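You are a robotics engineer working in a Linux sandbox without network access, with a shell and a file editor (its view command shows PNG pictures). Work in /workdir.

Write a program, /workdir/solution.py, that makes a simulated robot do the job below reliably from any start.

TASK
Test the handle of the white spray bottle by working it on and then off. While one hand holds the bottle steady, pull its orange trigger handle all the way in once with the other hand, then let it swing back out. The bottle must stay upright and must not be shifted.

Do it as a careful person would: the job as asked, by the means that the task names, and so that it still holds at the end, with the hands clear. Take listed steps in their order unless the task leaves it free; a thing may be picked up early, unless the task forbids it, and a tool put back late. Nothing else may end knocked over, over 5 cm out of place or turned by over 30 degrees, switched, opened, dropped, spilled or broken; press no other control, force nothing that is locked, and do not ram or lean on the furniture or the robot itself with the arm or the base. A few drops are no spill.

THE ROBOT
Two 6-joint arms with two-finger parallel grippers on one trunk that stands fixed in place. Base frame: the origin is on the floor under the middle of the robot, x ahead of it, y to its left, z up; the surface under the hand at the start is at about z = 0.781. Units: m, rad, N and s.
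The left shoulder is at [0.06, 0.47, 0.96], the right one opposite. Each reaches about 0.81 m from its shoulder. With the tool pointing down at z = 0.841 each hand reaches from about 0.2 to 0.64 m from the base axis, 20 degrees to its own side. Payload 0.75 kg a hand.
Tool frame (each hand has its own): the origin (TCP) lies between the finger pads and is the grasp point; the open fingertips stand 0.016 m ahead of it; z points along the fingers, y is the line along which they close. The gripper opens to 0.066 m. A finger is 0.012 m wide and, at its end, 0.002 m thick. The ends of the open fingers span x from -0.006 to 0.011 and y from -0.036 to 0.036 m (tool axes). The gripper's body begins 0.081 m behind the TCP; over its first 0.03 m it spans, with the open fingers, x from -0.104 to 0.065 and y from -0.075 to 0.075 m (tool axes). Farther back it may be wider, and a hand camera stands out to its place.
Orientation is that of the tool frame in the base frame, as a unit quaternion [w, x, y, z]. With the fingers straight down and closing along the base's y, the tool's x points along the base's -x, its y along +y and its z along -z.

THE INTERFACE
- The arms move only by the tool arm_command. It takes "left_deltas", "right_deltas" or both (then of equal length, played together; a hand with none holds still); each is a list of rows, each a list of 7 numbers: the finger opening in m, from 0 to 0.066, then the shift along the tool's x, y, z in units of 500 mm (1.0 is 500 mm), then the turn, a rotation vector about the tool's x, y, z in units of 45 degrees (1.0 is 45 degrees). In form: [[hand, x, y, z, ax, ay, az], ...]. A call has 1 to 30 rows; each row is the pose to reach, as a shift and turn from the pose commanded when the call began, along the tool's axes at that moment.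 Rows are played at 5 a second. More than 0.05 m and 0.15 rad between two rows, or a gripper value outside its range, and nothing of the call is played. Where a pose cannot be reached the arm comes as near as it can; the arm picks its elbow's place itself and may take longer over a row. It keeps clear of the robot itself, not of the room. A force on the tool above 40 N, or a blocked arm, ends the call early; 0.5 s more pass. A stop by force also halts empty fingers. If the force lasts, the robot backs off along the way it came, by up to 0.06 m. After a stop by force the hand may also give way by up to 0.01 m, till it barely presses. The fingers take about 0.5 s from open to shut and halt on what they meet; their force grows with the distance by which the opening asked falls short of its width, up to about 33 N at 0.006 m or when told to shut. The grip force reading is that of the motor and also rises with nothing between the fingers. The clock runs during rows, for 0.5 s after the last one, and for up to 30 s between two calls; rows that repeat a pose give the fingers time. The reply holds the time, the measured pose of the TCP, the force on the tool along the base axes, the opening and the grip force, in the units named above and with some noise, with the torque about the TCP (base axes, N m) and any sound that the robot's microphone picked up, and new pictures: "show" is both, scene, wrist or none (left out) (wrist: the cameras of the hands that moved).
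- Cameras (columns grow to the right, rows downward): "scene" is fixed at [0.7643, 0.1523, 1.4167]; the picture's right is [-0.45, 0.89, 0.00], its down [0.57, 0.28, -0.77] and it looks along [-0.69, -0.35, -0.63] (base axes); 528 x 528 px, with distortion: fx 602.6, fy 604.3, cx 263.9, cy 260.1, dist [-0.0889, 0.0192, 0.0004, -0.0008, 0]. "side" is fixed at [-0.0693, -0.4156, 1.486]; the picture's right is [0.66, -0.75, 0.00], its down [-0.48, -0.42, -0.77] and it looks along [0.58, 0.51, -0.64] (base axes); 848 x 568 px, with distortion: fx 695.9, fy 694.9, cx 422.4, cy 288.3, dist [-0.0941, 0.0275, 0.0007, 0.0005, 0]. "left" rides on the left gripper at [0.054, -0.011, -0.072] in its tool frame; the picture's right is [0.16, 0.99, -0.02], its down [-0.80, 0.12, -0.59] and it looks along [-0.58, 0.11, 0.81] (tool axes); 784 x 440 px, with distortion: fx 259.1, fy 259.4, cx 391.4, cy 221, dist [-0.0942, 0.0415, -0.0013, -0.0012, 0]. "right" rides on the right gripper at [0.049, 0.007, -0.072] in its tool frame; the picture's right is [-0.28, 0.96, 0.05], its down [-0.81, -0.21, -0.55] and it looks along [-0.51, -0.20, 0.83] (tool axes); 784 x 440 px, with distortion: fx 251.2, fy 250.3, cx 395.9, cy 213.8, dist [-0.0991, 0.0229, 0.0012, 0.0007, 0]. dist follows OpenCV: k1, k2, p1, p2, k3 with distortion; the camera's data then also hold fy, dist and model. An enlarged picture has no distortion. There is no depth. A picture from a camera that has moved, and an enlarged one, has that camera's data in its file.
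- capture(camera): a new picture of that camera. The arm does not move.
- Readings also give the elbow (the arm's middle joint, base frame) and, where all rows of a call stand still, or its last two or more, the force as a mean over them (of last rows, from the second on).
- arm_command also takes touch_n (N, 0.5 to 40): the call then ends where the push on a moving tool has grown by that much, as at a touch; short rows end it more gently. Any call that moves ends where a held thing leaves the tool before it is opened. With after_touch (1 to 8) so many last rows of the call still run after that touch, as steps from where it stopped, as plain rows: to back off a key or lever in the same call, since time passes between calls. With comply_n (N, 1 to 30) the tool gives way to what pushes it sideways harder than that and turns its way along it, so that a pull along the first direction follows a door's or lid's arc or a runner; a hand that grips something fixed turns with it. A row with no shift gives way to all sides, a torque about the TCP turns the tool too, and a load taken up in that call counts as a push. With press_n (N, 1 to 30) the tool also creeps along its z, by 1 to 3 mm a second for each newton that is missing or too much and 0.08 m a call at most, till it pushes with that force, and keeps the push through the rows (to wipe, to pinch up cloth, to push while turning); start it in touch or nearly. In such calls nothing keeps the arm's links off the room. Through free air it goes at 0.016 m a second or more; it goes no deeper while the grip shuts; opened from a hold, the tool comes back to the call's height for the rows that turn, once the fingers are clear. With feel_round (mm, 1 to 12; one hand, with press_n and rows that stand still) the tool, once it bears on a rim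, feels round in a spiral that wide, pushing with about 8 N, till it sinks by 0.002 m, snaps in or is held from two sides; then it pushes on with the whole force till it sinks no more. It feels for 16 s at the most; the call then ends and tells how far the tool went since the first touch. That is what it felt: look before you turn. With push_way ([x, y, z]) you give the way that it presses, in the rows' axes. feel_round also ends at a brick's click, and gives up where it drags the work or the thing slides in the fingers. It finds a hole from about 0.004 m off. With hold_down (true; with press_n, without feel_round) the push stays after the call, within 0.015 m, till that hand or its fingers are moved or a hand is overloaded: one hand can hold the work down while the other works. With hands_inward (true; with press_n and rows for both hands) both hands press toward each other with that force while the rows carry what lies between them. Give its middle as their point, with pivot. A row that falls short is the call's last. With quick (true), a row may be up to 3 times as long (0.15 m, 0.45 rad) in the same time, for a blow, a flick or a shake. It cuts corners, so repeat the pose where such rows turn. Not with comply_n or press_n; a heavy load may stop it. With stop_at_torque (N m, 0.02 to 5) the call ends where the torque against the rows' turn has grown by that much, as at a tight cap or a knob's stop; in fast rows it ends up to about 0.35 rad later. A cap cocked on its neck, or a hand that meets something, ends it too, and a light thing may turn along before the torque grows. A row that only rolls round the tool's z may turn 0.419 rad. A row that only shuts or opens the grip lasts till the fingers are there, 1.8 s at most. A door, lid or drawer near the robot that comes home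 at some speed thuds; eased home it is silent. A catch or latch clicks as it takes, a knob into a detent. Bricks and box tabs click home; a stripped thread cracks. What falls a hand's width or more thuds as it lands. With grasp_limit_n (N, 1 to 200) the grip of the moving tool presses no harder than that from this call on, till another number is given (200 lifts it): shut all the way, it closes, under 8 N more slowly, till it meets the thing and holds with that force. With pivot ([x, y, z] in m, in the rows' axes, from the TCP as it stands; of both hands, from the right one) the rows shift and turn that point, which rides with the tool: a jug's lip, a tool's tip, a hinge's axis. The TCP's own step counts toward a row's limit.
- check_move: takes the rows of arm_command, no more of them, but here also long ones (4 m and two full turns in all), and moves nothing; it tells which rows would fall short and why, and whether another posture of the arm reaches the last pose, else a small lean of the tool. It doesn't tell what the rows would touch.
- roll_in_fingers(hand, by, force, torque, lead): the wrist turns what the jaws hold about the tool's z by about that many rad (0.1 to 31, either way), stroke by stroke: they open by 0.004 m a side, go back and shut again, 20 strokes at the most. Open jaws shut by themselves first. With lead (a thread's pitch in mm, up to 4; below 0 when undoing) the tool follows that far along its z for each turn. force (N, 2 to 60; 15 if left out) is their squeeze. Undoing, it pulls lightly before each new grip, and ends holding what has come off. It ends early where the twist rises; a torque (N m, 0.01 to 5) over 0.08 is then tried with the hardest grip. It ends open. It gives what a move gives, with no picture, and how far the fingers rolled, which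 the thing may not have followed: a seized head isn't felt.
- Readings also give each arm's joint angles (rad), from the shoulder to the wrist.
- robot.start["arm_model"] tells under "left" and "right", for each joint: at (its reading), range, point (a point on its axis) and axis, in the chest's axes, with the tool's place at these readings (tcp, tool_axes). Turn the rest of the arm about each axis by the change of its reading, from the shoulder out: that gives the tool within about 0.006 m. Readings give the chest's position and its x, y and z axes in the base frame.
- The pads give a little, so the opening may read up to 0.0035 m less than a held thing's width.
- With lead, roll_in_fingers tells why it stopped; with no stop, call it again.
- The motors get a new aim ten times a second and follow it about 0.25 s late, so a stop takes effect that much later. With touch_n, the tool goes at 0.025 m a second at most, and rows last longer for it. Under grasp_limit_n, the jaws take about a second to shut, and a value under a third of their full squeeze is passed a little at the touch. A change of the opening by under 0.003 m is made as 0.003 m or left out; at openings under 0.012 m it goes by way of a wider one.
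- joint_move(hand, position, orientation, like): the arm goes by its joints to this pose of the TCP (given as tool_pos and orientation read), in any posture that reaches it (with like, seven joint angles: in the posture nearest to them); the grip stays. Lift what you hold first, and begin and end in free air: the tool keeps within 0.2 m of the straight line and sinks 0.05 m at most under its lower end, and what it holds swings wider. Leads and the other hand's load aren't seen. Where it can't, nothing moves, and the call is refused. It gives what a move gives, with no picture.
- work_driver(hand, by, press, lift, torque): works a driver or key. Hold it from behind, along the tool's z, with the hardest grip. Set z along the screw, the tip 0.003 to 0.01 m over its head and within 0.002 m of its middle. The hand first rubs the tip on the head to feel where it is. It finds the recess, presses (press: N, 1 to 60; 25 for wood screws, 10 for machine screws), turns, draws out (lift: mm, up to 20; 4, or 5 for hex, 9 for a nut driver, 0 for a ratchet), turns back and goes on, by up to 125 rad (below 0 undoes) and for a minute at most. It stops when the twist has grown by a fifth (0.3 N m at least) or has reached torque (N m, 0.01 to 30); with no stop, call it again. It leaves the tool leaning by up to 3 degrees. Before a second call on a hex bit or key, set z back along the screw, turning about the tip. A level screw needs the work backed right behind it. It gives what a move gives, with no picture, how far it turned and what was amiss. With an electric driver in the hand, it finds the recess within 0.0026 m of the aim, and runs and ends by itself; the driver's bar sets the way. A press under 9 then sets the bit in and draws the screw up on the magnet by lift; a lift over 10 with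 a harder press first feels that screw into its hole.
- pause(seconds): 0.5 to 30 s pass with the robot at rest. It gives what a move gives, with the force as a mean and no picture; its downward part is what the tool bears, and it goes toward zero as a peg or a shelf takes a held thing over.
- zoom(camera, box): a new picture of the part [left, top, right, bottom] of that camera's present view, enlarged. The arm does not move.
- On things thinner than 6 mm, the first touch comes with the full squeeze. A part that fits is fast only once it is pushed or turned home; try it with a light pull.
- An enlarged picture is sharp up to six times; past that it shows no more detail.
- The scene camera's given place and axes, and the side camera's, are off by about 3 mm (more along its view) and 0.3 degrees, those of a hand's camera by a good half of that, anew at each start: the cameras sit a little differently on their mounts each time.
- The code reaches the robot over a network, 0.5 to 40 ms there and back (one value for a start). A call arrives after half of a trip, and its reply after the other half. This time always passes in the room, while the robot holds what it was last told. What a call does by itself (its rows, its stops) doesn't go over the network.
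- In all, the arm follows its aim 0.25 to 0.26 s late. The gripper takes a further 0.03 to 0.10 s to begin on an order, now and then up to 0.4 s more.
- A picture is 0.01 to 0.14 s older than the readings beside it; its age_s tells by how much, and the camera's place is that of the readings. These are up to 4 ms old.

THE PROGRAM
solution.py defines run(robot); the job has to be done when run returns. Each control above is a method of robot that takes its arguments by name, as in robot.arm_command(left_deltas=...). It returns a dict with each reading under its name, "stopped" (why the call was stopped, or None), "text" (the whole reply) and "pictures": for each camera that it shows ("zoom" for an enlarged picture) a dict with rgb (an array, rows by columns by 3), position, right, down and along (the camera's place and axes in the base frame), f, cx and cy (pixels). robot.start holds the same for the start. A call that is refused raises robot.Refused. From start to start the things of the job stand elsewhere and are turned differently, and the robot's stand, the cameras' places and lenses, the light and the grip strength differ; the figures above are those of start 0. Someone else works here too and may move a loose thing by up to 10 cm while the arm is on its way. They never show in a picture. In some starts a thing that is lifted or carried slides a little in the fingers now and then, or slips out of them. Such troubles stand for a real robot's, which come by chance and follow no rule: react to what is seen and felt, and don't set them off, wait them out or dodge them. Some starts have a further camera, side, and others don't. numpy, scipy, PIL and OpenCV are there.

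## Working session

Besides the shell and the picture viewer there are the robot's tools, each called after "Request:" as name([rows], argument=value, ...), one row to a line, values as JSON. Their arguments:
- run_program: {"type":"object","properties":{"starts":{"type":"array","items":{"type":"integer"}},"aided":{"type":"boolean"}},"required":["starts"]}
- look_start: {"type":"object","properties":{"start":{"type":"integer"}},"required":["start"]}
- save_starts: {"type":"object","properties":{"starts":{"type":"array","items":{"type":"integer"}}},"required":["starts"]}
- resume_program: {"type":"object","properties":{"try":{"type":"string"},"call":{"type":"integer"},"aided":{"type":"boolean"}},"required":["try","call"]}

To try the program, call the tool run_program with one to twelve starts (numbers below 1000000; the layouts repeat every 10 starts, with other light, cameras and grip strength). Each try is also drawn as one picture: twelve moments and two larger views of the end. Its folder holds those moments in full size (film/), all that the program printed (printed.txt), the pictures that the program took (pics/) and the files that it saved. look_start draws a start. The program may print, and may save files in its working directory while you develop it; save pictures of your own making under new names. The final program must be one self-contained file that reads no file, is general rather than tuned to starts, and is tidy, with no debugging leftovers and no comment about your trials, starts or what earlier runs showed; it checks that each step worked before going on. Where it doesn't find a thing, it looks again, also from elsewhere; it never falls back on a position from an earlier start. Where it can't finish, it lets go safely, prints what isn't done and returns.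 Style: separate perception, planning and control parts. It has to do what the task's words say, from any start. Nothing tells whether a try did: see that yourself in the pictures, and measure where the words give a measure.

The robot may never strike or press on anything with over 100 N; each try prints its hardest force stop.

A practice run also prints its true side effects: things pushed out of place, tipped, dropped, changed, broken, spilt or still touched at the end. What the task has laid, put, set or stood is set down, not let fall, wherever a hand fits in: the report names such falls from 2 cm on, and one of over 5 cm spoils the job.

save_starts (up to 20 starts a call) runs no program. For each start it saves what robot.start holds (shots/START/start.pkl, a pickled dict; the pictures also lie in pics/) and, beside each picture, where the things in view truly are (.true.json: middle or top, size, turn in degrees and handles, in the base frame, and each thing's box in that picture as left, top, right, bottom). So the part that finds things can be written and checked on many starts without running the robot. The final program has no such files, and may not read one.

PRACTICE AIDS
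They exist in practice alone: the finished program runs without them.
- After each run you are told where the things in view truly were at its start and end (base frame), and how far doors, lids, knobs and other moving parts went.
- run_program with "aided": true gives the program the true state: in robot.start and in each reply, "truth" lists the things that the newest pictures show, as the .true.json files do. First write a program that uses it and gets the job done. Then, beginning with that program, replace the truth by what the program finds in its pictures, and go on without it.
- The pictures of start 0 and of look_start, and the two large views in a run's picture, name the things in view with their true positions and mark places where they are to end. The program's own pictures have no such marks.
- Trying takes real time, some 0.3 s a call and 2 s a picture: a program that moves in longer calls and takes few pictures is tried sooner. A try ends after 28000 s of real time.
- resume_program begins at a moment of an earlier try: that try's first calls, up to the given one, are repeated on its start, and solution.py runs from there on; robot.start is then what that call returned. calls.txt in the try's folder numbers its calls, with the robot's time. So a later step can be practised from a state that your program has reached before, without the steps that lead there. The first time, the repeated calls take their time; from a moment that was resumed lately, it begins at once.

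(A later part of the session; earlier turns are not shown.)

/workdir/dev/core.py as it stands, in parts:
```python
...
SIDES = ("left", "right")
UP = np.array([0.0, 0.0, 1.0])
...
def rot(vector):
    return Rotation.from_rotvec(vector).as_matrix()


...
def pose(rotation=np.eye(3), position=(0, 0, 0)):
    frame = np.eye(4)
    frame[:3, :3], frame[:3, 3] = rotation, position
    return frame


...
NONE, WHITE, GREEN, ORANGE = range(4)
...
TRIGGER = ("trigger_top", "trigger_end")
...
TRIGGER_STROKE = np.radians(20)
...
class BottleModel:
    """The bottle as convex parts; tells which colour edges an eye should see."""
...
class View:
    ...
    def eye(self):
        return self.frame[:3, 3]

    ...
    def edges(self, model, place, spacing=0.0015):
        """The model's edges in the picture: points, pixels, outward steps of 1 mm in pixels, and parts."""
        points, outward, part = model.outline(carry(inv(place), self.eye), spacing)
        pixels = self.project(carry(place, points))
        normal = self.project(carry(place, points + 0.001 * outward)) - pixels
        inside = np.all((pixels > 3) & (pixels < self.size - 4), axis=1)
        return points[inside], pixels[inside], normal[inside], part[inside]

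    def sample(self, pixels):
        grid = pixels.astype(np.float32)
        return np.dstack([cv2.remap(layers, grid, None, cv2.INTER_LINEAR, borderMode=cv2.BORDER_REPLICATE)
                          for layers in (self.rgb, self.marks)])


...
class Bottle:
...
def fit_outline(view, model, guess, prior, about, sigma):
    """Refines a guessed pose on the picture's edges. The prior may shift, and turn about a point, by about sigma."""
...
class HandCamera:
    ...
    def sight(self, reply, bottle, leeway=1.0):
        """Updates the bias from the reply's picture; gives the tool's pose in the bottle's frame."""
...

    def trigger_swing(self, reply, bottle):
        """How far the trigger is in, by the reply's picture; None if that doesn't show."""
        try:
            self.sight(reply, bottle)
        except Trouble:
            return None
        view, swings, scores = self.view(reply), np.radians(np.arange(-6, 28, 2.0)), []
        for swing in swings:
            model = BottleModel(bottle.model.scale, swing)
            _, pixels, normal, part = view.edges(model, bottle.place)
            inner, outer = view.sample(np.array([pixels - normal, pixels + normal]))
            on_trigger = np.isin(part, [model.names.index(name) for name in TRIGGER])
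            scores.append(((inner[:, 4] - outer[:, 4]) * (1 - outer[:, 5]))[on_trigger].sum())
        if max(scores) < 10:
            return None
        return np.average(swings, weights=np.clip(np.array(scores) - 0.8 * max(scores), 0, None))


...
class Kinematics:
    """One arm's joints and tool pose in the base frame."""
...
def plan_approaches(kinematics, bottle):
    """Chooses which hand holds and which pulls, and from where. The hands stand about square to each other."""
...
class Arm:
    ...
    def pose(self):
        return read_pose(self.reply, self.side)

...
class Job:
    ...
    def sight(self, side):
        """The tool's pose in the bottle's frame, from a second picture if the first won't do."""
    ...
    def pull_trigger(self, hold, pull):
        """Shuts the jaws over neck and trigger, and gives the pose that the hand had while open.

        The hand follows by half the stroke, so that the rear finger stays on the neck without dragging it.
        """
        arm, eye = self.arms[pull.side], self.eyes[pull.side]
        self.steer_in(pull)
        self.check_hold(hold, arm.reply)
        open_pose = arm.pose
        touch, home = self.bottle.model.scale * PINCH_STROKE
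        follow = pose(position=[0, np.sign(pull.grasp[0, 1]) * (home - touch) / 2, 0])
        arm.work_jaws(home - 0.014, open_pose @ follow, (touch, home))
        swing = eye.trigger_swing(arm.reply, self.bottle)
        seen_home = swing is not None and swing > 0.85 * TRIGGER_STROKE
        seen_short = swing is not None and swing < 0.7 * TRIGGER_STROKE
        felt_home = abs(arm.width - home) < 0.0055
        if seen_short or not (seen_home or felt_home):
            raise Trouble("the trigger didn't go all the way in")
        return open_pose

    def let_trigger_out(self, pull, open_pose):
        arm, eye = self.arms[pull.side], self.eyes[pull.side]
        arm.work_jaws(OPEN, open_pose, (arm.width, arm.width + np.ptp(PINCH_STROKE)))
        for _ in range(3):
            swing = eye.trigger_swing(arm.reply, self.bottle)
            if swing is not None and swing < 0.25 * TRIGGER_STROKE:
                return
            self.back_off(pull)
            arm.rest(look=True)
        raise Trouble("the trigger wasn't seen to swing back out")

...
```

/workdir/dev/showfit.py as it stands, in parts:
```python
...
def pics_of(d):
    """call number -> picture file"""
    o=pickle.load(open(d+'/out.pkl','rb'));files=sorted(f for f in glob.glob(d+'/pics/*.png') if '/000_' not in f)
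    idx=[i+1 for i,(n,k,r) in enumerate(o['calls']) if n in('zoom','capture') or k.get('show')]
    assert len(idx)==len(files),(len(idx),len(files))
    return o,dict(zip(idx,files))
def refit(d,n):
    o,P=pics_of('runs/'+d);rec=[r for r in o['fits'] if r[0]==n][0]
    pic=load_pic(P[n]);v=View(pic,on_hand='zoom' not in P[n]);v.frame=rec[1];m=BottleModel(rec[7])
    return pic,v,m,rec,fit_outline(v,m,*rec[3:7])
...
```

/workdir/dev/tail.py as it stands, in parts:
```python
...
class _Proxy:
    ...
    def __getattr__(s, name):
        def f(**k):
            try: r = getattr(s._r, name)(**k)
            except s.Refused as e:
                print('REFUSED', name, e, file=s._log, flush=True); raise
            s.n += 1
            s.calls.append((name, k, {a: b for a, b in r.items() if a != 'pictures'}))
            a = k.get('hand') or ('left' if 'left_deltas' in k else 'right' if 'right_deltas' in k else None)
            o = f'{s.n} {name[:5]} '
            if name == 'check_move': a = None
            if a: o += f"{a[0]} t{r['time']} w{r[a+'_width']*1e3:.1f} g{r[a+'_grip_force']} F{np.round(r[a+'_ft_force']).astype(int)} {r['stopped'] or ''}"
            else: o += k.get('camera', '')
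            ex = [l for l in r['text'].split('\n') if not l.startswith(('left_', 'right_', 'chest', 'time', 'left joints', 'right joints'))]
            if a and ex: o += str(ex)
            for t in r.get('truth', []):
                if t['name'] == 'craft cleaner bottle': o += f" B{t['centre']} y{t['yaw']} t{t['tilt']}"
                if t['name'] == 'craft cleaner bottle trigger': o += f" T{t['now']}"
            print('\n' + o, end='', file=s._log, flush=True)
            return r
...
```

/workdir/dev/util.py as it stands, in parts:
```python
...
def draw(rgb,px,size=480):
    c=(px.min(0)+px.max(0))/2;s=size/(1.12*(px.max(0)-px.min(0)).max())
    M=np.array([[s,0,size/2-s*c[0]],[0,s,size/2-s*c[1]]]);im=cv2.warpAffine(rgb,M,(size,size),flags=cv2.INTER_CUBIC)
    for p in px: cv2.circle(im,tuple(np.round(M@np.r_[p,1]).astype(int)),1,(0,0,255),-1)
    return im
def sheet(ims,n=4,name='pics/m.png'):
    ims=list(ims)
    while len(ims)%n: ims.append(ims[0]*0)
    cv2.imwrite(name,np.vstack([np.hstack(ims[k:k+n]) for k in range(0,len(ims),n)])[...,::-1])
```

Request:
run_program(starts=[20,11,23,34,25], aided=true)

```text
start 20: the program ran to its end; ended at 73 s after 34 calls; force stops 0; side effects: none; picture: runs/009_start20/film.png
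truly, at the start (base frame, m): craft cleaner bottle middle [0.365, -0.027, 0.893], turned -87.0 degrees; craft cleaner bottle trigger middle [0.364, 0.004, 0.961], turned to -0.0 degrees (shut 0.0, open 20.0); bunny figurine middle [0.578, -0.246, 0.811], turned 87.0 degrees; large paint bottle cap middle [0.555, -0.471, 0.92], turned -115.0 degrees; lower palette sheet middle [0.613, -0.285, 0.781], its own corners [[0.498, -0.144, 0.783], [0.498, -0.409, 0.781], [0.722, -0.421, 0.781], [0.728, -0.141, 0.787]], 100% lying open; upper palette sheet middle [0.617, -0.292, 0.782], its own corners [[0.497, -0.15, 0.783], [0.514, -0.434, 0.787], [0.728, -0.435, 0.786], [0.726, -0.143, 0.787]], 100% lying open; bunny figurine middle [0.635, -0.308, 0.811], turned 88.0 degrees; large paint bottle middle [0.555, -0.471, 0.852], turned -115.0 degrees; banding wheel plate middle [0.66, 0.091, 0.821], turned to 0.0 degrees (shut 0.0, open 360.0)
truly, at the end (base frame, m): craft cleaner bottle middle [0.365, -0.026, 0.893], turned -87.0 degrees; craft cleaner bottle trigger middle [0.364, 0.004, 0.961], turned to -0.0 degrees (shut 0.0, open 20.0); bunny figurine middle [0.578, -0.246, 0.811], turned 87.0 degrees; large paint bottle cap middle [0.555, -0.471, 0.92], turned -115.0 degrees; lower palette sheet middle [0.613, -0.285, 0.781], its own corners [[0.498, -0.144, 0.783], [0.498, -0.409, 0.781], [0.722, -0.421, 0.781], [0.728, -0.141, 0.787]], 100% lying open; upper palette sheet middle [0.617, -0.292, 0.782], its own corners [[0.497, -0.15, 0.783], [0.514, -0.434, 0.787], [0.728, -0.435, 0.786], [0.726, -0.143, 0.787]], 100% lying open; bunny figurine middle [0.635, -0.308, 0.811], turned 88.0 degrees; large paint bottle middle [0.555, -0.471, 0.852], turned -115.0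 degrees
truly, parts that move: craft cleaner bottle trigger turns from 0 (shut) to 20 (open) degrees: -0 at the start, -0 to 20 on the way, -0 at the end; banding wheel plate turns from 0 (shut) to 360 (open) degrees: 0 at the start, 0 to 0 on the way, 0 at the end
mode noside
Done: the trigger was pulled in once and has swung back out.

start 11: the program ran to its end; ended at 78 s after 35 calls; force stops 0; side effects: none; picture: runs/009_start11/film.png
truly, at the start (base frame, m): craft cleaner bottle middle [0.498, -0.012, 0.886], turned -88.0 degrees; craft cleaner bottle trigger middle [0.497, 0.019, 0.954], turned to -0.0 degrees (shut 0.0, open 20.0); banding wheel plate middle [0.674, 0.125, 0.814], turned to 0.0 degrees (shut 0.0, open 360.0); banding wheel middle [0.674, 0.125, 0.791], turned -115.0 degrees; craft dryer middle [0.642, 0.36, 0.803], turned -129.0 degrees
truly, at the end (base frame, m): craft cleaner bottle middle [0.498, -0.011, 0.886], turned -88.0 degrees; craft cleaner bottle trigger middle [0.497, 0.02, 0.954], turned to -0.0 degrees (shut 0.0, open 20.0); bunny figurine middle [0.652, -0.158, 0.804], turned 96.0 degrees; lower palette sheet middle [0.692, -0.191, 0.774], its own corners [[0.558, -0.068, 0.777], [0.596, -0.33, 0.775], [0.819, -0.311, 0.774], [0.785, -0.033, 0.78]], 100% lying open; upper palette sheet middle [0.697, -0.198, 0.775], its own corners [[0.557, -0.074, 0.777], [0.616, -0.353, 0.78], [0.827, -0.324, 0.779], [0.784, -0.034, 0.781]], 100% lying open; banding wheel plate middle [0.674, 0.125, 0.814], turned to 0.0 degrees (shut 0.0, open 360.0)
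truly, parts that move: craft cleaner bottle trigger turns from 0 (shut) to 20 (open) degrees: -0 at the start, -0 to 20 on the way, -0 at the end; banding wheel plate turns from 0 (shut) to 360 (open) degrees: 0 at the start, 0 to 0 on the way, 0 at the end; craft dryer switch slides from 0 (shut) to 12 (open) mm: 0 at the start, 0 to 0 on the way, 0 at the end
mode noside pretouch
Done: the trigger was pulled in once and has swung back out.

start 23: the program ran to its end; ended at 91 s after 41 calls; force stops 0; side effects: none; picture: runs/009_start23/film.png
truly, at the start (base frame, m): craft cleaner bottle middle [0.526, -0.002, 0.888], turned 22.0 degrees; craft cleaner bottle trigger middle [0.497, -0.014, 0.956], turned to -0.0 degrees (shut 0.0, open 20.0)
truly, at the end (base frame, m): craft cleaner bottle middle [0.525, -0.002, 0.888], turned 23.0 degrees; craft cleaner bottle trigger middle [0.497, -0.014, 0.956], turned to -0.0 degrees (shut 0.0, open 20.0)
truly, parts that move: craft cleaner bottle trigger turns from 0 (shut) to 20 (open) degrees: -0 at the start, -0 to 20 on the way, -0 at the end; banding wheel plate turns from 0 (shut) to 360 (open) degrees: 0 at the start, 0 to 0 on the way, 0 at the end; craft dryer switch slides from 0 (shut) to 12 (open) mm: 0 at the start, 0 to 0 on the way, 0 at the end
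mode noside noscene
Done: the trigger was pulled in once and has swung back out.

start 34: the program ran to its end; ended at 94 s after 52 calls; force stops 0; side effects: none; picture: runs/009_start34/film.png
truly, at the start (base frame, m): craft cleaner bottle middle [0.549, 0.005, 0.885], turned -150.0 degrees; craft cleaner bottle trigger middle [0.575, 0.02, 0.953], turned to -0.0 degrees (shut 0.0, open 20.0); bunny figurine middle [0.746, -0.226, 0.803], turned 91.0 degrees; banding wheel plate middle [0.694, 0.123, 0.813], turned to 0.0 degrees (shut 0.0, open 360.0); banding wheel middle [0.694, 0.123, 0.789], turned -127.0 degrees
truly, at the end (base frame, m): craft cleaner bottle middle [0.548, 0.005, 0.885], turned -149.0 degrees; craft cleaner bottle trigger middle [0.575, 0.021, 0.953], turned to -0.0 degrees (shut 0.0, open 20.0); banding wheel plate middle [0.694, 0.123, 0.813], turned to 0.0 degrees (shut 0.0, open 360.0); banding wheel middle [0.694, 0.123, 0.789], turned -127.0 degrees
truly, parts that move: craft cleaner bottle trigger turns from 0 (shut) to 20 (open) degrees: -0 at the start, -0 to 20 on the way, -0 at the end; banding wheel plate turns from 0 (shut) to 360 (open) degrees: 0 at the start, 0 to 0 on the way, 0 at the end; craft dryer switch slides from 0 (shut) to 12 (open) mm: 0 at the start, 0 to 0 on the way, 0 at the end
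mode moved
Starting afresh, because the bottle has been moved.
Done: the trigger was pulled in once and has swung back out.

start 25: the program ran to its end; ended at 105 s after 48 calls; force stops 0; side effects: none; picture: runs/009_start25/film.png
truly, at the start (base frame, m): craft cleaner bottle middle [0.47, 0.009, 0.897], turned -13.0 degrees; craft cleaner bottle trigger middle [0.44, 0.016, 0.965], turned to -0.0 degrees (shut 0.0, open 20.0); bunny figurine middle [0.635, -0.102, 0.814], turned 95.0 degrees; large paint bottle cap middle [0.643, -0.328, 0.923], turned -107.0 degrees; banding wheel plate middle [0.655, 0.272, 0.825], turned to 0.0 degrees (shut 0.0, open 360.0); large paint bottle middle [0.643, -0.328, 0.856], turned -107.0 degrees; banding wheel middle [0.655, 0.272, 0.801], turned -73.0 degrees; lower palette sheet middle [0.675, -0.136, 0.785], its own corners [[0.541, -0.012, 0.787], [0.579, -0.275, 0.785], [0.802, -0.255, 0.785], [0.769, 0.023, 0.791]], 100% lying open; upper palette sheet middle [0.68, -0.142, 0.786], its own corners [[0.541, -0.018, 0.787], [0.598, -0.297, 0.791], [0.81, -0.268, 0.79], [0.767, 0.021, 0.791]], 100% lying open; bunny figurine middle [0.7, -0.156, 0.814], turned 96.0 degrees
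truly, at the end (base frame, m): craft cleaner bottle middle [0.469, 0.009, 0.897], turned -14.0 degrees; craft cleaner bottle trigger middle [0.439, 0.017, 0.965], turned to -0.0 degrees (shut 0.0, open 20.0); large paint bottle cap middle [0.643, -0.328, 0.923], turned -107.0 degrees; bunny figurine middle [0.635, -0.102, 0.814], turned 95.0 degrees; large paint bottle middle [0.643, -0.328, 0.856], turned -107.0 degrees; bunny figurine middle [0.7, -0.156, 0.814], turned 96.0 degrees; lower palette sheet middle [0.675, -0.136, 0.785], its own corners [[0.541, -0.012, 0.787], [0.579, -0.275, 0.785], [0.802, -0.255, 0.785], [0.769, 0.023, 0.791]], 100% lying open; upper palette sheet middle [0.68, -0.142, 0.786], its own corners [[0.541, -0.018, 0.787], [0.598, -0.297, 0.791], [0.81, -0.268, 0.79], [0.767, 0.021, 0.791]], 100% lying open
truly, parts that move: craft cleaner bottle trigger turns from 0 (shut) to 20 (open) degrees: -0 at the start, -0 to 20 on the way, -0 at the end; banding wheel plate turns from 0 (shut) to 360 (open) degrees: 0 at the start, 0 to 0 on the way, 0 at the end
mode moved blind
Starting afresh, because the right hand's camera doesn't show the bottle where it should be.
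Done: the trigger was pulled in once and has swung back out.
```

```bash
cd /workdir && python dev/rep.py 009 | sed -E 's/stopped in row[^;]*; the commanded pose is now the measured one//g'
```

```text
009_start11 n35 t78 minfit 0.58/0.59 | 20 HOLD r w50.2 g12: c0,-2,0 p0,-2,0 y0 t0 T-0 | 26: c1,-1,0 p1,-1,0 y0 t0 T3 | 27 SQ w44.5 g19 click sw18.0: c1,0,1 p0,-1,0 y0 t0 T20 | 28 OPEN sw0.0: c0,-1,1 p-2,-2,1 y0 t1 T-0 | END c1,0,0 p0,0,0 y0 t0 T-0
009_start20 n34 t73 minfit 0.65/0.55 | 20 HOLD r w50.2 g15: c0,1,0 p0,1,0 y0 t0 T-0 | 26 SQ w45.0 g28 click sw17.1: c0,2,0 p0,3,0 y0 t1 T20 | 27 OPEN sw0.0: c-2,0,1 p-3,0,1 y0 t1 T-0 | END c1,0,0 p1,0,0 y0 t0 T-0
009_start23 n41 t91 minfit 0.63/0.58 | 20 HOLD r w50.0 g12: c0,1,0 p-1,1,0 y0 t0 T-0 | 27 SQ w44.1 g32 click sw19.2: c0,1,1 p0,2,0 y1 t1 T20 | 28 OPEN sw0.0: c0,1,1 p-1,2,1 y1 t1 T-0 | END c1,0,0 p0,1,0 y1 t0 T-0
009_start25 n48 t104 minfit 0.74/0.55 | 33 HOLD l w50.2 g14: c0,-1,0 p0,-1,0 y0 t0 T-0 | 39 SQ w42.8 g25 click sw21.6: c1,0,0 p0,-1,1 y-1 t1 T20 | 40 OPEN sw0.0: c0,0,0 p-1,0,1 y-1 t0 T-0 | END c1,0,0 p1,-1,0 y-1 t0 T-0
009_start34 n52 t94 minfit 0.72/0.54 | 36 HOLD r w50.2 g13: c0,0,0 p0,0,0 y0 t0 T-0 | 43 SQ w46.2 g31 click sw16.3: c-1,1,0 p-1,1,1 y0 t0 T20 | 44 OPEN sw0.0: c-1,1,0 p-1,1,1 y1 t0 T-0 | END c-1,1,0 p0,1,1 y1 t0 T-0
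```

```bash
cd /workdir && cp dev/core.py dev/core_v2.py && cat > dev/t10.py <<'E'
from showfit import *
ims=[]
for d in sorted(glob.glob('runs/00[5679]*')):
    o,P=pics_of(d)
    for i,(nm,k,r) in enumerate(o['calls']):
        rows=k.get('left_deltas') or k.get('right_deltas')
        if not rows or rows[-1][0]>=rows[0][0]: continue
        pic,v,m,rec,f=refit(d[5:],i+1);out=[]
        for exp in (0,20):
            f2=fit_outline(v,BottleModel(m.scale,np.radians(exp)),*rec[3:7])
            swings=np.arange(-6,28,1.0);sc=[]
            for s in swings:
                model=BottleModel(m.scale,np.radians(s));_,px,n,part=v.edges(model,f2.place)
                inner,outer=v.sample(np.array([px-n,px+n]));on=np.isin(part,[model.names.index(x) for x in TRIGGER])
                sc.append([((inner[:,4]-outer[:,4])*(1-outer[:,5]))[on].sum(),((inner[:,4]-outer[:,4]))[on].sum()])
            for c in np.array(sc).T: out.append(f'{np.average(swings,weights=np.clip(c-.8*c.max(),0,None)):.1f}/{c.max():.0f}')
            out.append(f'({f2.orange:.2f} {f2.other:.2f})')
        print(d[5:],*out)
        if d[5:] in ('009_start34','009_start25','007_start17'):
            model=BottleModel(m.scale,np.radians(20));_,px,n,part=v.edges(model,f2.place);ims.append(draw(pic['rgb'],px[model.colour[part]==ORANGE],450))
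sheet(ims,3)
E
python dev/t10.py
```

```text
005_start6 19.0/43 18.4/45 (0.79 0.66) 19.3/42 19.0/54 (0.68 0.73)
006_start0 16.5/37 16.7/48 (0.64 0.71) 19.5/40 19.3/51 (0.75 0.64)
006_start2 17.7/28 18.3/45 (0.73 0.71) 18.2/29 18.8/45 (0.75 0.63)
006_start3 19.1/23 19.8/30 (0.70 0.83) 19.6/22 20.7/30 (0.78 0.82)
006_start6 18.8/35 18.6/43 (0.71 0.71) 19.4/36 19.1/43 (0.72 0.70)
007_start11 18.5/49 18.2/60 (0.65 0.80) 19.7/57 19.5/65 (0.69 0.60)
007_start14 17.6/46 18.0/61 (0.71 0.83) 18.5/48 18.5/63 (0.79 0.80)
007_start15 18.6/31 18.5/33 (0.76 0.72) 18.0/32 18.0/36 (0.64 0.66)
007_start17 18.0/40 18.3/56 (0.75 0.85) 18.2/40 18.5/56 (0.77 0.82)
007_start18 18.4/40 18.5/53 (0.74 0.81) 19.5/50 19.4/64 (0.85 0.78)
007_start19 17.8/35 17.6/46 (0.73 0.83) 19.7/44 19.7/55 (0.86 0.67)
009_start11 18.6/49 18.2/62 (0.58 0.81) 20.9/46 20.1/50 (0.67 0.65)
009_start20 17.1/43 17.0/58 (0.66 0.75) 19.4/46 19.3/60 (0.72 0.61)
009_start23 19.2/31 18.9/44 (0.63 0.81) 21.7/24 20.9/37 (0.86 0.76)
009_start25 21.3/28 20.9/30 (0.74 0.75) 23.1/26 22.2/27 (0.76 0.85)
009_start34 16.7/37 17.5/46 (0.73 0.80) 17.4/37 17.9/47 (0.70 0.81)
```

View /workdir/pics/m.png

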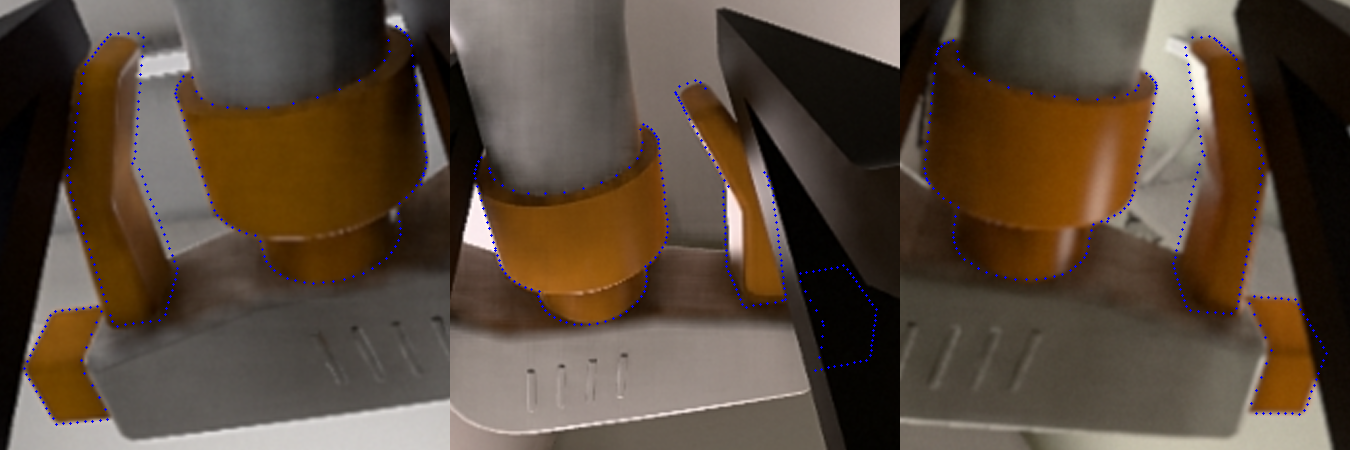

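```bash
cd /workdir && python - <<'E'
s=open('dev/core.py').read()
s=s.replace('''    def trigger_swing(self, reply, bottle):
        """How far the trigger is in, by the reply's picture; None if that doesn't show."""
        try:
            self.sight(reply, bottle)
''','''    def trigger_swing(self, reply, bottle, expected):
        """How far the trigger is in, by the reply's picture; None if that doesn't show."""
        try:
            self.sight(reply, Bottle(bottle.place, BottleModel(bottle.model.scale, expected)))
''')
s=s.replace("scores.append(((inner[:, 4] - outer[:, 4]) * (1 - outer[:, 5]))[on_trigger].sum())","scores.append((inner - outer)[on_trigger, 4].sum())")
s=s.replace('''        swing = eye.trigger_swing(arm.reply, self.bottle)
        seen_home''','''        swing = eye.trigger_swing(arm.reply, self.bottle, expected=TRIGGER_STROKE)
        seen_home''')
s=s.replace("            swing = eye.trigger_swing(arm.reply, self.bottle)\n","            swing = eye.trigger_swing(arm.reply, self.bottle, expected=0.0)\n")
s=s.replace("swing < 0.7 * TRIGGER_STROKE","swing < 0.75 * TRIGGER_STROKE").replace("felt_home = abs(arm.width - home) < 0.0055","felt_home = -0.006 < arm.width - home < 0.007")
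s=s.replace("swing < 0.25 * TRIGGER_STROKE","swing < 0.2 * TRIGGER_STROKE")
open('dev/core.py','w').write(s)
E
cat dev/core.py dev/tail.py > solution.py
```

```text
(no output)
```

Request:
run_program(starts=[1040,2141,3242,4343,5444,6545,7646,8747,9848,10949])

```text
start 1040: the program ran to its end; ended at 75 s after 39 calls; force stops 0; side effects: none; picture: runs/010_start1040/film.png
truly, at the start (base frame, m): craft cleaner bottle middle [0.365, -0.027, 0.893], turned -87.0 degrees; craft cleaner bottle trigger middle [0.364, 0.004, 0.961], turned to -0.0 degrees (shut 0.0, open 20.0); bunny figurine middle [0.578, -0.246, 0.811], turned 87.0 degrees; large paint bottle cap middle [0.555, -0.471, 0.92], turned -115.0 degrees; lower palette sheet middle [0.613, -0.285, 0.781], its own corners [[0.498, -0.144, 0.783], [0.498, -0.409, 0.781], [0.722, -0.421, 0.781], [0.728, -0.141, 0.787]], 100% lying open; upper palette sheet middle [0.617, -0.292, 0.782], its own corners [[0.497, -0.15, 0.783], [0.514, -0.434, 0.787], [0.728, -0.435, 0.786], [0.726, -0.143, 0.787]], 100% lying open; bunny figurine middle [0.635, -0.308, 0.811], turned 88.0 degrees; large paint bottle middle [0.555, -0.471, 0.852], turned -115.0 degrees; banding wheel plate middle [0.66, 0.091, 0.821], turned to 0.0 degrees (shut 0.0, open 360.0); banding wheel middle [0.66, 0.091, 0.798], turned -47.0 degrees; craft dryer middle [0.642, 0.268, 0.81], turned -138.0 degrees; craft dryer switch middle [0.683, 0.283, 0.829], slid to 0.0 (shut 0.0, open 0.012)
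truly, at the end (base frame, m): craft cleaner bottle middle [0.364, -0.027, 0.893], turned -86.0 degrees; craft cleaner bottle trigger middle [0.362, 0.003, 0.961], turned to -0.0 degrees (shut 0.0, open 20.0); bunny figurine middle [0.578, -0.246, 0.811], turned 87.0 degrees; large paint bottle cap middle [0.555, -0.471, 0.92], turned -115.0 degrees; lower palette sheet middle [0.613, -0.285, 0.781], its own corners [[0.498, -0.144, 0.783], [0.498, -0.409, 0.781], [0.722, -0.421, 0.781], [0.728, -0.141, 0.787]], 100% lying open; upper palette sheet middle [0.617, -0.292, 0.782], its own corners [[0.497, -0.15, 0.783], [0.514, -0.434, 0.787], [0.728, -0.435, 0.786], [0.726, -0.143, 0.787]], 100% lying open; bunny figurine middle [0.635, -0.308, 0.811], turned 88.0 degrees; large paint bottle middle [0.555, -0.471, 0.852], turned -115.0 degrees
truly, parts that move: craft cleaner bottle trigger turns from 0 (shut) to 20 (open) degrees: -0 at the start, -0 to 20 on the way, -0 at the end; banding wheel plate turns from 0 (shut) to 360 (open) degrees: 0 at the start, 0 to 0 on the way, 0 at the end; craft dryer switch slides from 0 (shut) to 12 (open) mm: 0 at the start, 0 to 0 on the way, 0 at the end
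Done: the trigger was pulled in once and has swung back out.

start 2141: the program ran to its end; ended at 80 s after 39 calls; force stops 0; side effects: none; picture: runs/010_start2141/film.png
truly, at the start (base frame, m): craft cleaner bottle middle [0.498, -0.012, 0.886], turned -88.0 degrees; craft cleaner bottle trigger middle [0.497, 0.018, 0.954], turned to -0.0 degrees (shut 0.0, open 20.0); bunny figurine middle [0.652, -0.158, 0.804], turned 95.0 degrees; large paint bottle cap middle [0.661, -0.384, 0.913], turned -107.0 degrees; banding wheel plate middle [0.674, 0.125, 0.814], turned to 0.0 degrees (shut 0.0, open 360.0); large paint bottle middle [0.661, -0.384, 0.845], turned -107.0 degrees; lower palette sheet middle [0.692, -0.192, 0.774], its own corners [[0.558, -0.069, 0.777], [0.596, -0.331, 0.775], [0.819, -0.311, 0.774], [0.785, -0.033, 0.78]], 100% lying open; upper palette sheet middle [0.697, -0.198, 0.775], its own corners [[0.557, -0.075, 0.777], [0.615, -0.354, 0.78], [0.827, -0.324, 0.779], [0.784, -0.035, 0.781]], 100% lying open; bunny figurine middle [0.717, -0.212, 0.804], turned 96.0 degrees; banding wheel middle [0.674, 0.125, 0.791], turned -115.0 degrees; craft dryer middle [0.642, 0.36, 0.803], turned -130.0 degrees
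truly, at the end (base frame, m): craft cleaner bottle middle [0.497, -0.012, 0.886], turned -88.0 degrees; craft cleaner bottle trigger middle [0.496, 0.018, 0.954], turned to -0.0 degrees (shut 0.0, open 20.0); large paint bottle cap middle [0.661, -0.384, 0.913], turned -107.0 degrees; bunny figurine middle [0.652, -0.158, 0.804], turned 95.0 degrees; large paint bottle middle [0.661, -0.384, 0.845], turned -107.0 degrees; bunny figurine middle [0.717, -0.212, 0.804], turned 96.0 degrees; lower palette sheet middle [0.692, -0.192, 0.774], its own corners [[0.558, -0.069, 0.777], [0.596, -0.331, 0.775], [0.819, -0.311, 0.774], [0.785, -0.033, 0.78]], 100% lying open; upper palette sheet middle [0.697, -0.198, 0.775], its own corners [[0.557, -0.075, 0.777], [0.615, -0.354, 0.78], [0.827, -0.324, 0.779], [0.784, -0.035, 0.781]], 100% lying open; banding wheel plate middle [0.674, 0.125, 0.814], turned to 0.0 degrees (shut 0.0, open 360.0)
truly, parts that move: craft cleaner bottle trigger turns from 0 (shut) to 20 (open) degrees: -0 at the start, -0 to 20 on the way, -0 at the end; banding wheel plate turns from 0 (shut) to 360 (open) degrees: 0 at the start, 0 to 0 on the way, 0 at the end; craft dryer switch slides from 0 (shut) to 12 (open) mm: 0 at the start, 0 to 0 on the way, 0 at the end
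Done: the trigger was pulled in once and has swung back out.

start 3242: the program ran to its end; ended at 76 s after 41 calls; force stops 0; side effects: none; picture: runs/010_start3242/film.png
truly, at the start (base frame, m): craft cleaner bottle middle [0.556, -0.015, 0.898], turned 133.0 degrees; craft cleaner bottle trigger middle [0.578, -0.037, 0.966], turned to -0.0 degrees (shut 0.0, open 20.0); banding wheel plate middle [0.647, 0.076, 0.826], turned to 0.0 degrees (shut 0.0, open 360.0); banding wheel middle [0.647, 0.076, 0.802], turned -34.0 degrees; craft dryer middle [0.69, 0.282, 0.814], turned -131.0 degrees
truly, at the end (base frame, m): craft cleaner bottle middle [0.557, -0.014, 0.898], turned 133.0 degrees; craft cleaner bottle trigger middle [0.578, -0.036, 0.966], turned to -0.0 degrees (shut 0.0, open 20.0); banding wheel plate middle [0.647, 0.076, 0.826], turned to 0.0 degrees (shut 0.0, open 360.0); banding wheel middle [0.647, 0.076, 0.802], turned -34.0 degrees; bunny figurine middle [0.684, -0.236, 0.816], turned 94.0 degrees; craft dryer middle [0.69, 0.282, 0.814], turned -131.0 degrees
truly, parts that move: craft cleaner bottle trigger turns from 0 (shut) to 20 (open) degrees: -0 at the start, -0 to 20 on the way, -0 at the end; banding wheel plate turns from 0 (shut) to 360 (open) degrees: 0 at the start, 0 to 0 on the way, 0 at the end; craft dryer switch slides from 0 (shut) to 12 (open) mm: 0 at the start, 0 to 0 on the way, 0 at the end; glue gun trigger turns from 0 (shut) to 22 (open) degrees: -0 at the start, -0 to -0 on the way, -0 at the end; glue gun switch slides from 0 (shut) to 10 (open) mm: 0 at the start, 0 to 0 on the way, 0 at the end
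Done: the trigger was pulled in once and has swung back out.

start 4343: the program ran to its end; ended at 75 s after 39 calls; force stops 0; side effects: none; picture: runs/010_start4343/film.png
truly, at the start (base frame, m): craft cleaner bottle middle [0.526, -0.002, 0.888], turned 22.0 degrees; craft cleaner bottle trigger middle [0.497, -0.014, 0.956], turned to -0.0 degrees (shut 0.0, open 20.0); banding wheel plate middle [0.698, 0.135, 0.816], turned to 0.0 degrees (shut 0.0, open 360.0); banding wheel middle [0.698, 0.135, 0.793], turned -116.0 degrees
truly, at the end (base frame, m): craft cleaner bottle middle [0.525, -0.001, 0.888], turned 23.0 degrees; craft cleaner bottle trigger middle [0.497, -0.013, 0.956], turned to -0.0 degrees (shut 0.0, open 20.0); banding wheel plate middle [0.698, 0.135, 0.816], turned to 0.0 degrees (shut 0.0, open 360.0); banding wheel middle [0.698, 0.135, 0.793], turned -116.0 degrees
truly, parts that move: craft cleaner bottle trigger turns from 0 (shut) to 20 (open) degrees: -0 at the start, -0 to 20 on the way, -0 at the end; banding wheel plate turns from 0 (shut) to 360 (open) degrees: 0 at the start, 0 to 0 on the way, 0 at the end; craft dryer switch slides from 0 (shut) to 12 (open) mm: 0 at the start, 0 to 0 on the way, 0 at the end
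Done: the trigger was pulled in once and has swung back out.

start 5444: the program ran to its end; ended at 75 s after 39 calls; force stops 0; side effects: none; picture: runs/010_start5444/film.png
truly, at the start (base frame, m): craft cleaner bottle middle [0.549, 0.005, 0.885], turned -150.0 degrees; craft cleaner bottle trigger middle [0.575, 0.02, 0.953], turned to -0.0 degrees (shut 0.0, open 20.0); banding wheel plate middle [0.694, 0.123, 0.813], turned to 0.0 degrees (shut 0.0, open 360.0); banding wheel middle [0.694, 0.123, 0.789], turned -127.0 degrees
truly, at the end (base frame, m): craft cleaner bottle middle [0.549, 0.005, 0.885], turned -150.0 degrees; craft cleaner bottle trigger middle [0.575, 0.021, 0.953], turned to -0.0 degrees (shut 0.0, open 20.0); banding wheel plate middle [0.694, 0.123, 0.813], turned to 0.0 degrees (shut 0.0, open 360.0); banding wheel middle [0.694, 0.123, 0.789], turned -127.0 degrees
truly, parts that move: craft cleaner bottle trigger turns from 0 (shut) to 20 (open) degrees: -0 at the start, -0 to 20 on the way, -0 at the end; banding wheel plate turns from 0 (shut) to 360 (open) degrees: 0 at the start, 0 to 0 on the way, 0 at the end; craft dryer switch slides from 0 (shut) to 12 (open) mm: 0 at the start, 0 to 0 on the way, 0 at the end
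Done: the trigger was pulled in once and has swung back out.

start 6545: the program ran to its end; ended at 81 s after 39 calls; force stops 0; side effects: none; picture: runs/010_start6545/film.png
truly, at the start (base frame, m): craft cleaner bottle middle [0.47, 0.009, 0.897], turned -13.0 degrees; craft cleaner bottle trigger middle [0.44, 0.017, 0.965], turned to -0.0 degrees (shut 0.0, open 20.0); large paint bottle cap middle [0.643, -0.328, 0.923], turned -107.0 degrees; bunny figurine middle [0.635, -0.102, 0.814], turned 95.0 degrees; large paint bottle middle [0.643, -0.328, 0.856], turned -107.0 degrees; banding wheel plate middle [0.655, 0.272, 0.825], turned to 0.0 degrees (shut 0.0, open 360.0); lower palette sheet middle [0.675, -0.136, 0.785], its own corners [[0.541, -0.012, 0.787], [0.579, -0.274, 0.785], [0.802, -0.255, 0.785], [0.769, 0.023, 0.791]], 100% lying open; banding wheel middle [0.655, 0.272, 0.801], turned -73.0 degrees; upper palette sheet middle [0.68, -0.142, 0.786], its own corners [[0.541, -0.018, 0.787], [0.598, -0.297, 0.791], [0.81, -0.268, 0.79], [0.767, 0.021, 0.791]], 100% lying open; bunny figurine middle [0.7, -0.155, 0.814], turned 96.0 degrees; craft dryer middle [0.626, 0.416, 0.813], turned -130.0 degrees; craft dryer switch middle [0.665, 0.436, 0.833], slid to 0.0 (shut 0.0, open 0.012); wide flat paintbrush middle [0.58, -0.513, 0.79], turned 67.0 degrees
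truly, at the end (base frame, m): craft cleaner bottle middle [0.47, 0.01, 0.897], turned -14.0 degrees; craft cleaner bottle trigger middle [0.44, 0.018, 0.965], turned to -0.0 degrees (shut 0.0, open 20.0); large paint bottle cap middle [0.643, -0.328, 0.923], turned -107.0 degrees; bunny figurine middle [0.635, -0.102, 0.814], turned 95.0 degrees; large paint bottle middle [0.643, -0.328, 0.856], turned -107.0 degrees; bunny figurine middle [0.7, -0.155, 0.814], turned 96.0 degrees; lower palette sheet middle [0.675, -0.136, 0.785], its own corners [[0.541, -0.012, 0.787], [0.579, -0.274, 0.785], [0.802, -0.255, 0.785], [0.769, 0.023, 0.791]], 100% lying open; upper palette sheet middle [0.68, -0.142, 0.786], its own corners [[0.541, -0.018, 0.787], [0.598, -0.297, 0.791], [0.81, -0.268, 0.79], [0.767, 0.021, 0.791]], 100% lying open
truly, parts that move: craft cleaner bottle trigger turns from 0 (shut) to 20 (open) degrees: -0 at the start, -0 to 20 on the way, -0 at the end; banding wheel plate turns from 0 (shut) to 360 (open) degrees: 0 at the start, 0 to 0 on the way, 0 at the end; craft dryer switch slides from 0 (shut) to 12 (open) mm: 0 at the start, 0 to 0 on the way, 0 at the end
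Done: the trigger was pulled in once and has swung back out.

start 7646: the program ran to its end; ended at 75 s after 39 calls; force stops 0; side effects: none; picture: runs/010_start7646/film.png
truly, at the start (base frame, m): craft cleaner bottle middle [0.366, -0.041, 0.885], turned 128.0 degrees; craft cleaner bottle trigger middle [0.385, -0.065, 0.953], turned to -0.0 degrees (shut 0.0, open 20.0); bunny figurine middle [0.605, -0.172, 0.803], turned 93.0 degrees; large paint bottle cap middle [0.602, -0.397, 0.912], turned -110.0 degrees; large paint bottle middle [0.602, -0.397, 0.844], turned -110.0 degrees; lower palette sheet middle [0.643, -0.207, 0.773], its own corners [[0.515, -0.077, 0.775], [0.54, -0.341, 0.773], [0.764, -0.333, 0.773], [0.745, -0.053, 0.779]], 100% lying open; upper palette sheet middle [0.647, -0.214, 0.774], its own corners [[0.515, -0.083, 0.775], [0.558, -0.365, 0.779], [0.771, -0.346, 0.778], [0.743, -0.055, 0.779]], 100% lying open; bunny figurine middle [0.667, -0.228, 0.803], turned 94.0 degrees; banding wheel plate middle [0.622, 0.204, 0.813], turned to 0.0 degrees (shut 0.0, open 360.0)
truly, at the end (base frame, m): craft cleaner bottle middle [0.366, -0.042, 0.885], turned 128.0 degrees; craft cleaner bottle trigger middle [0.385, -0.066, 0.953], turned to -0.0 degrees (shut 0.0, open 20.0)
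truly, parts that move: craft cleaner bottle trigger turns from 0 (shut) to 20 (open) degrees: -0 at the start, -0 to 20 on the way, -0 at the end; banding wheel plate turns from 0 (shut) to 360 (open) degrees: 0 at the start, 0 to 0 on the way, 0 at the end
Done: the trigger was pulled in once and has swung back out.

start 8747: the program ran to its end; ended at 79 s after 40 calls; force stops 0; side effects: none; picture: runs/010_start8747/film.png
truly, at the start (base frame, m): craft cleaner bottle middle [0.529, 0.004, 0.891], turned 93.0 degrees; craft cleaner bottle trigger middle [0.531, -0.026, 0.958], turned to -0.0 degrees (shut 0.0, open 20.0); banding wheel plate middle [0.646, 0.103, 0.819], turned to 0.0 degrees (shut 0.0, open 360.0); banding wheel middle [0.646, 0.103, 0.795], turned -94.0 degrees; craft dryer middle [0.64, 0.337, 0.807], turned -129.0 degrees; craft dryer switch middle [0.678, 0.357, 0.827], slid to 0.0 (shut 0.0, open 0.012); bunny figurine middle [0.651, -0.181, 0.808], turned 96.0 degrees; large paint bottle cap middle [0.66, -0.407, 0.917], turned -107.0 degrees; lower palette sheet middle [0.691, -0.215, 0.779], its own corners [[0.556, -0.092, 0.781], [0.595, -0.354, 0.779], [0.818, -0.334, 0.778], [0.784, -0.056, 0.785]], 100% lying open; upper palette sheet middle [0.695, -0.221, 0.78], its own corners [[0.556, -0.098, 0.781], [0.614, -0.377, 0.785], [0.826, -0.347, 0.784], [0.782, -0.058, 0.785]], 100% lying open
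truly, at the end (base frame, m): craft cleaner bottle middle [0.529, 0.004, 0.891], turned 93.0 degrees; craft cleaner bottle trigger middle [0.53, -0.027, 0.958], turned to -0.0 degrees (shut 0.0, open 20.0); banding wheel plate middle [0.646, 0.103, 0.819], turned to 0.0 degrees (shut 0.0, open 360.0); banding wheel middle [0.646, 0.103, 0.795], turned -94.0 degrees; craft dryer middle [0.64, 0.337, 0.807], turned -129.0 degrees; bunny figurine middle [0.651, -0.181, 0.808], turned 96.0 degrees
truly, parts that move: craft cleaner bottle trigger turns from 0 (shut) to 20 (open) degrees: -0 at the start, -0 to 20 on the way, -0 at the end; banding wheel plate turns from 0 (shut) to 360 (open) degrees: 0 at the start, 0 to 0 on the way, 0 at the end; craft dryer switch slides from 0 (shut) to 12 (open) mm: 0 at the start, 0 to 0 on the way, 0 at the end; glue gun trigger turns from 0 (shut) to 22 (open) degrees: -0 at the start, -0 to -0 on the way, -0 at the end; glue gun switch slides from 0 (shut) to 10 (open) mm: 0 at the start, 0 to 0 on the way, 0 at the end
Done: the trigger was pulled in once and has swung back out.

start 9848: the program ran to its end; ended at 71 s after 39 calls; force stops 0; side effects: none; picture: runs/010_start9848/film.png
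truly, at the start (base frame, m): craft cleaner bottle middle [0.493, -0.018, 0.883], turned 57.0 degrees; craft cleaner bottle trigger middle [0.476, -0.044, 0.951], turned to -0.0 degrees (shut 0.0, open 20.0)
truly, at the end (base frame, m): craft cleaner bottle middle [0.493, -0.019, 0.883], turned 58.0 degrees; craft cleaner bottle trigger middle [0.477, -0.045, 0.951], turned to -0.0 degrees (shut 0.0, open 20.0)
truly, parts that move: craft cleaner bottle trigger turns from 0 (shut) to 20 (open) degrees: -0 at the start, -0 to 20 on the way, -0 at the end; banding wheel plate turns from 0 (shut) to 360 (open) degrees: 0 at the start, 0 to 0 on the way, 0 at the end
Done: the trigger was pulled in once and has swung back out.

start 10949: the program ran to its end; ended at 72 s after 39 calls; force stops 0; side effects: none; picture: runs/010_start10949/film.png
truly, at the start (base frame, m): craft cleaner bottle middle [0.49, -0.011, 0.893], turned 70.0 degrees; craft cleaner bottle trigger middle [0.479, -0.039, 0.961], turned to -0.0 degrees (shut 0.0, open 20.0); banding wheel plate middle [0.599, 0.152, 0.821], turned to 0.0 degrees (shut 0.0, open 360.0); banding wheel middle [0.599, 0.152, 0.798], turned -98.0 degrees
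truly, at the end (base frame, m): craft cleaner bottle middle [0.489, -0.011, 0.893], turned 71.0 degrees; craft cleaner bottle trigger middle [0.479, -0.04, 0.961], turned to -0.0 degrees (shut 0.0, open 20.0); large paint bottle cap middle [0.589, -0.399, 0.92], turned -118.0 degrees; bunny figurine middle [0.623, -0.176, 0.811], turned 85.0 degrees; banding wheel plate middle [0.599, 0.152, 0.821], turned to 0.0 degrees (shut 0.0, open 360.0); lower palette sheet middle [0.656, -0.216, 0.781], its own corners [[0.547, -0.07, 0.784], [0.536, -0.335, 0.782], [0.758, -0.357, 0.781], [0.777, -0.077, 0.787]], 100% lying open; bunny figurine middle [0.676, -0.24, 0.811], turned 86.0 degrees; upper palette sheet middle [0.659, -0.224, 0.782], its own corners [[0.545, -0.076, 0.783], [0.55, -0.361, 0.787], [0.764, -0.371, 0.786], [0.775, -0.079, 0.788]], 100% lying open; banding wheel middle [0.599, 0.152, 0.798], turned -98.0 degrees
truly, parts that move: craft cleaner bottle trigger turns from 0 (shut) to 20 (open) degrees: -0 at the start, -0 to 20 on the way, -0 at the end; banding wheel plate turns from 0 (shut) to 360 (open) degrees: 0 at the start, 0 to 0 on the way, 0 at the end; craft dryer switch slides from 0 (shut) to 12 (open) mm: 0 at the start, 0 to 0 on the way, 0 at the end
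Done: the trigger was pulled in once and has swung back out.
```

```bash
cd /workdir && python dev/rep.py 010 | sed 's/: *|/ |/g; s/| END//'
```

```text
010_start1040 n39 t74 minfit 0.68/0.56 | 24 HOLD r w50.1 g13 | 30 SQ w44.3 g33 click sw18.9 | 31 OPEN sw0.0  
010_start10949 n39 t71 minfit 0.75/0.56 | 24 HOLD r w50.2 g13 | 30 SQ w46.0 g31 click sw20.0 | 31 OPEN sw0.0  
010_start2141 n39 t79 minfit 0.80/0.61 | 24 HOLD r w50.2 g13 | 30 SQ w44.4 g33 click sw18.8 | 31 OPEN sw0.0  
010_start3242 n41 t76 minfit 0.66/0.62 | 25 HOLD l w50.2 g15 | 32 SQ w45.8 g30 click sw18.6 | 33 OPEN sw0.0  
010_start4343 n39 t75 minfit 0.80/0.64 | 24 HOLD r w50.0 g12 | 30 SQ w43.6 g33 click sw20.0 | 31 OPEN sw0.0  
010_start5444 n39 t74 minfit 0.64/0.59 | 24 HOLD r w50.2 g14 | 30 SQ w46.8 g28 click sw18.0 | 31 OPEN sw0.0  
010_start6545 n39 t80 minfit 0.65/0.64 | 24 HOLD l w50.1 g13 | 30 SQ w43.9 g30 click sw18.6 | 31 OPEN sw0.0  
010_start7646 n39 t74 minfit 0.72/0.70 | 24 HOLD l w50.2 g13 | 30 SQ w44.3 g31 click sw19.4 | 31 OPEN sw0.0  
010_start8747 n40 t79 minfit 0.74/0.57 | 25 HOLD l w50.0 g13 | 31 SQ w44.4 g29 click sw20.0 | 32 OPEN sw0.0  
010_start9848 n39 t71 minfit 0.66/0.52 | 24 HOLD r w50.2 g12 | 30 SQ w44.3 g31 click sw20.0 | 31 OPEN sw0.0  
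```

```bash
cd /workdir && cp dev/core.py dev/core_v3.py && cp dev/core.py solution.py && cat > dev/t11.py <<'E'
import os
os.environ['OMP_NUM_THREADS']='1';os.environ['OPENBLAS_NUM_THREADS']='1'
import pickle
from util import *
from multiprocessing import Pool
s=pickle.load(open('shots/0/start.pkl','rb'));K={a:Kinematics(s,a) for a in SIDES};m=BottleModel()
def one(a):
    x,y=a;o=''
    for yaw in range(0,360,15):
        try:h,p=plan_approaches(K,Bottle(pose(rot(np.radians(yaw)*UP),[x,y,.773]),m));o+='.'
        except Trouble:o+='X'
    return o
if __name__=='__main__':
    X=(.28,.32,.36,.46,.56,.60,.63,.66);Y=(0,.06,.13)
    R=Pool().map(one,[(x,y) for x in X for y in Y])
    for i,x in enumerate(X):print(f'{x:.2f}',*R[3*i:3*i+3],sep='  ')
E
python dev/t11.py; ls runs/010_start9848/film | tr '\n' ' '
```

```text
0.28  XXXXX....XXXXXXX....XXXX  XXXXX....XXXXXXXX....XXX  XXXXX....XXXXXXXXX...XXX
0.32  XXXX.....XXXXXXX.....XXX  XXXX.....XXXXXXX.....XXX  XXXX.....XXXXXXX.....XXX
0.36  ...........XXX..........  ...........XXX..........  ...........XXX..........
0.46  ........................  ........................  ........................
0.56  ........................  ........................  XX...XXX....XX...XX.....
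0.60  ........................  X.....X.................  XXXXXXXXXXXXXXXXXXXXXXXX
0.63  ......X...........X.....  XX...XX.....XX...X......  XXXXXXXXXXXXXXXXXXXXXXXX
0.66  X.....XX....X....XX.....  XXXXXXXXXXXXXXXXXXX..XXX  XXXXXXXXXXXXXXXXXXXXXXXX
00_0s.png 01_0s.png 02_5s.png 03_18s.png 04_24s.png 05_29s.png 06_37s.png 07_42s.png 08_48s.png 09_60s.png 10_69s.png 11_71s.png 
```

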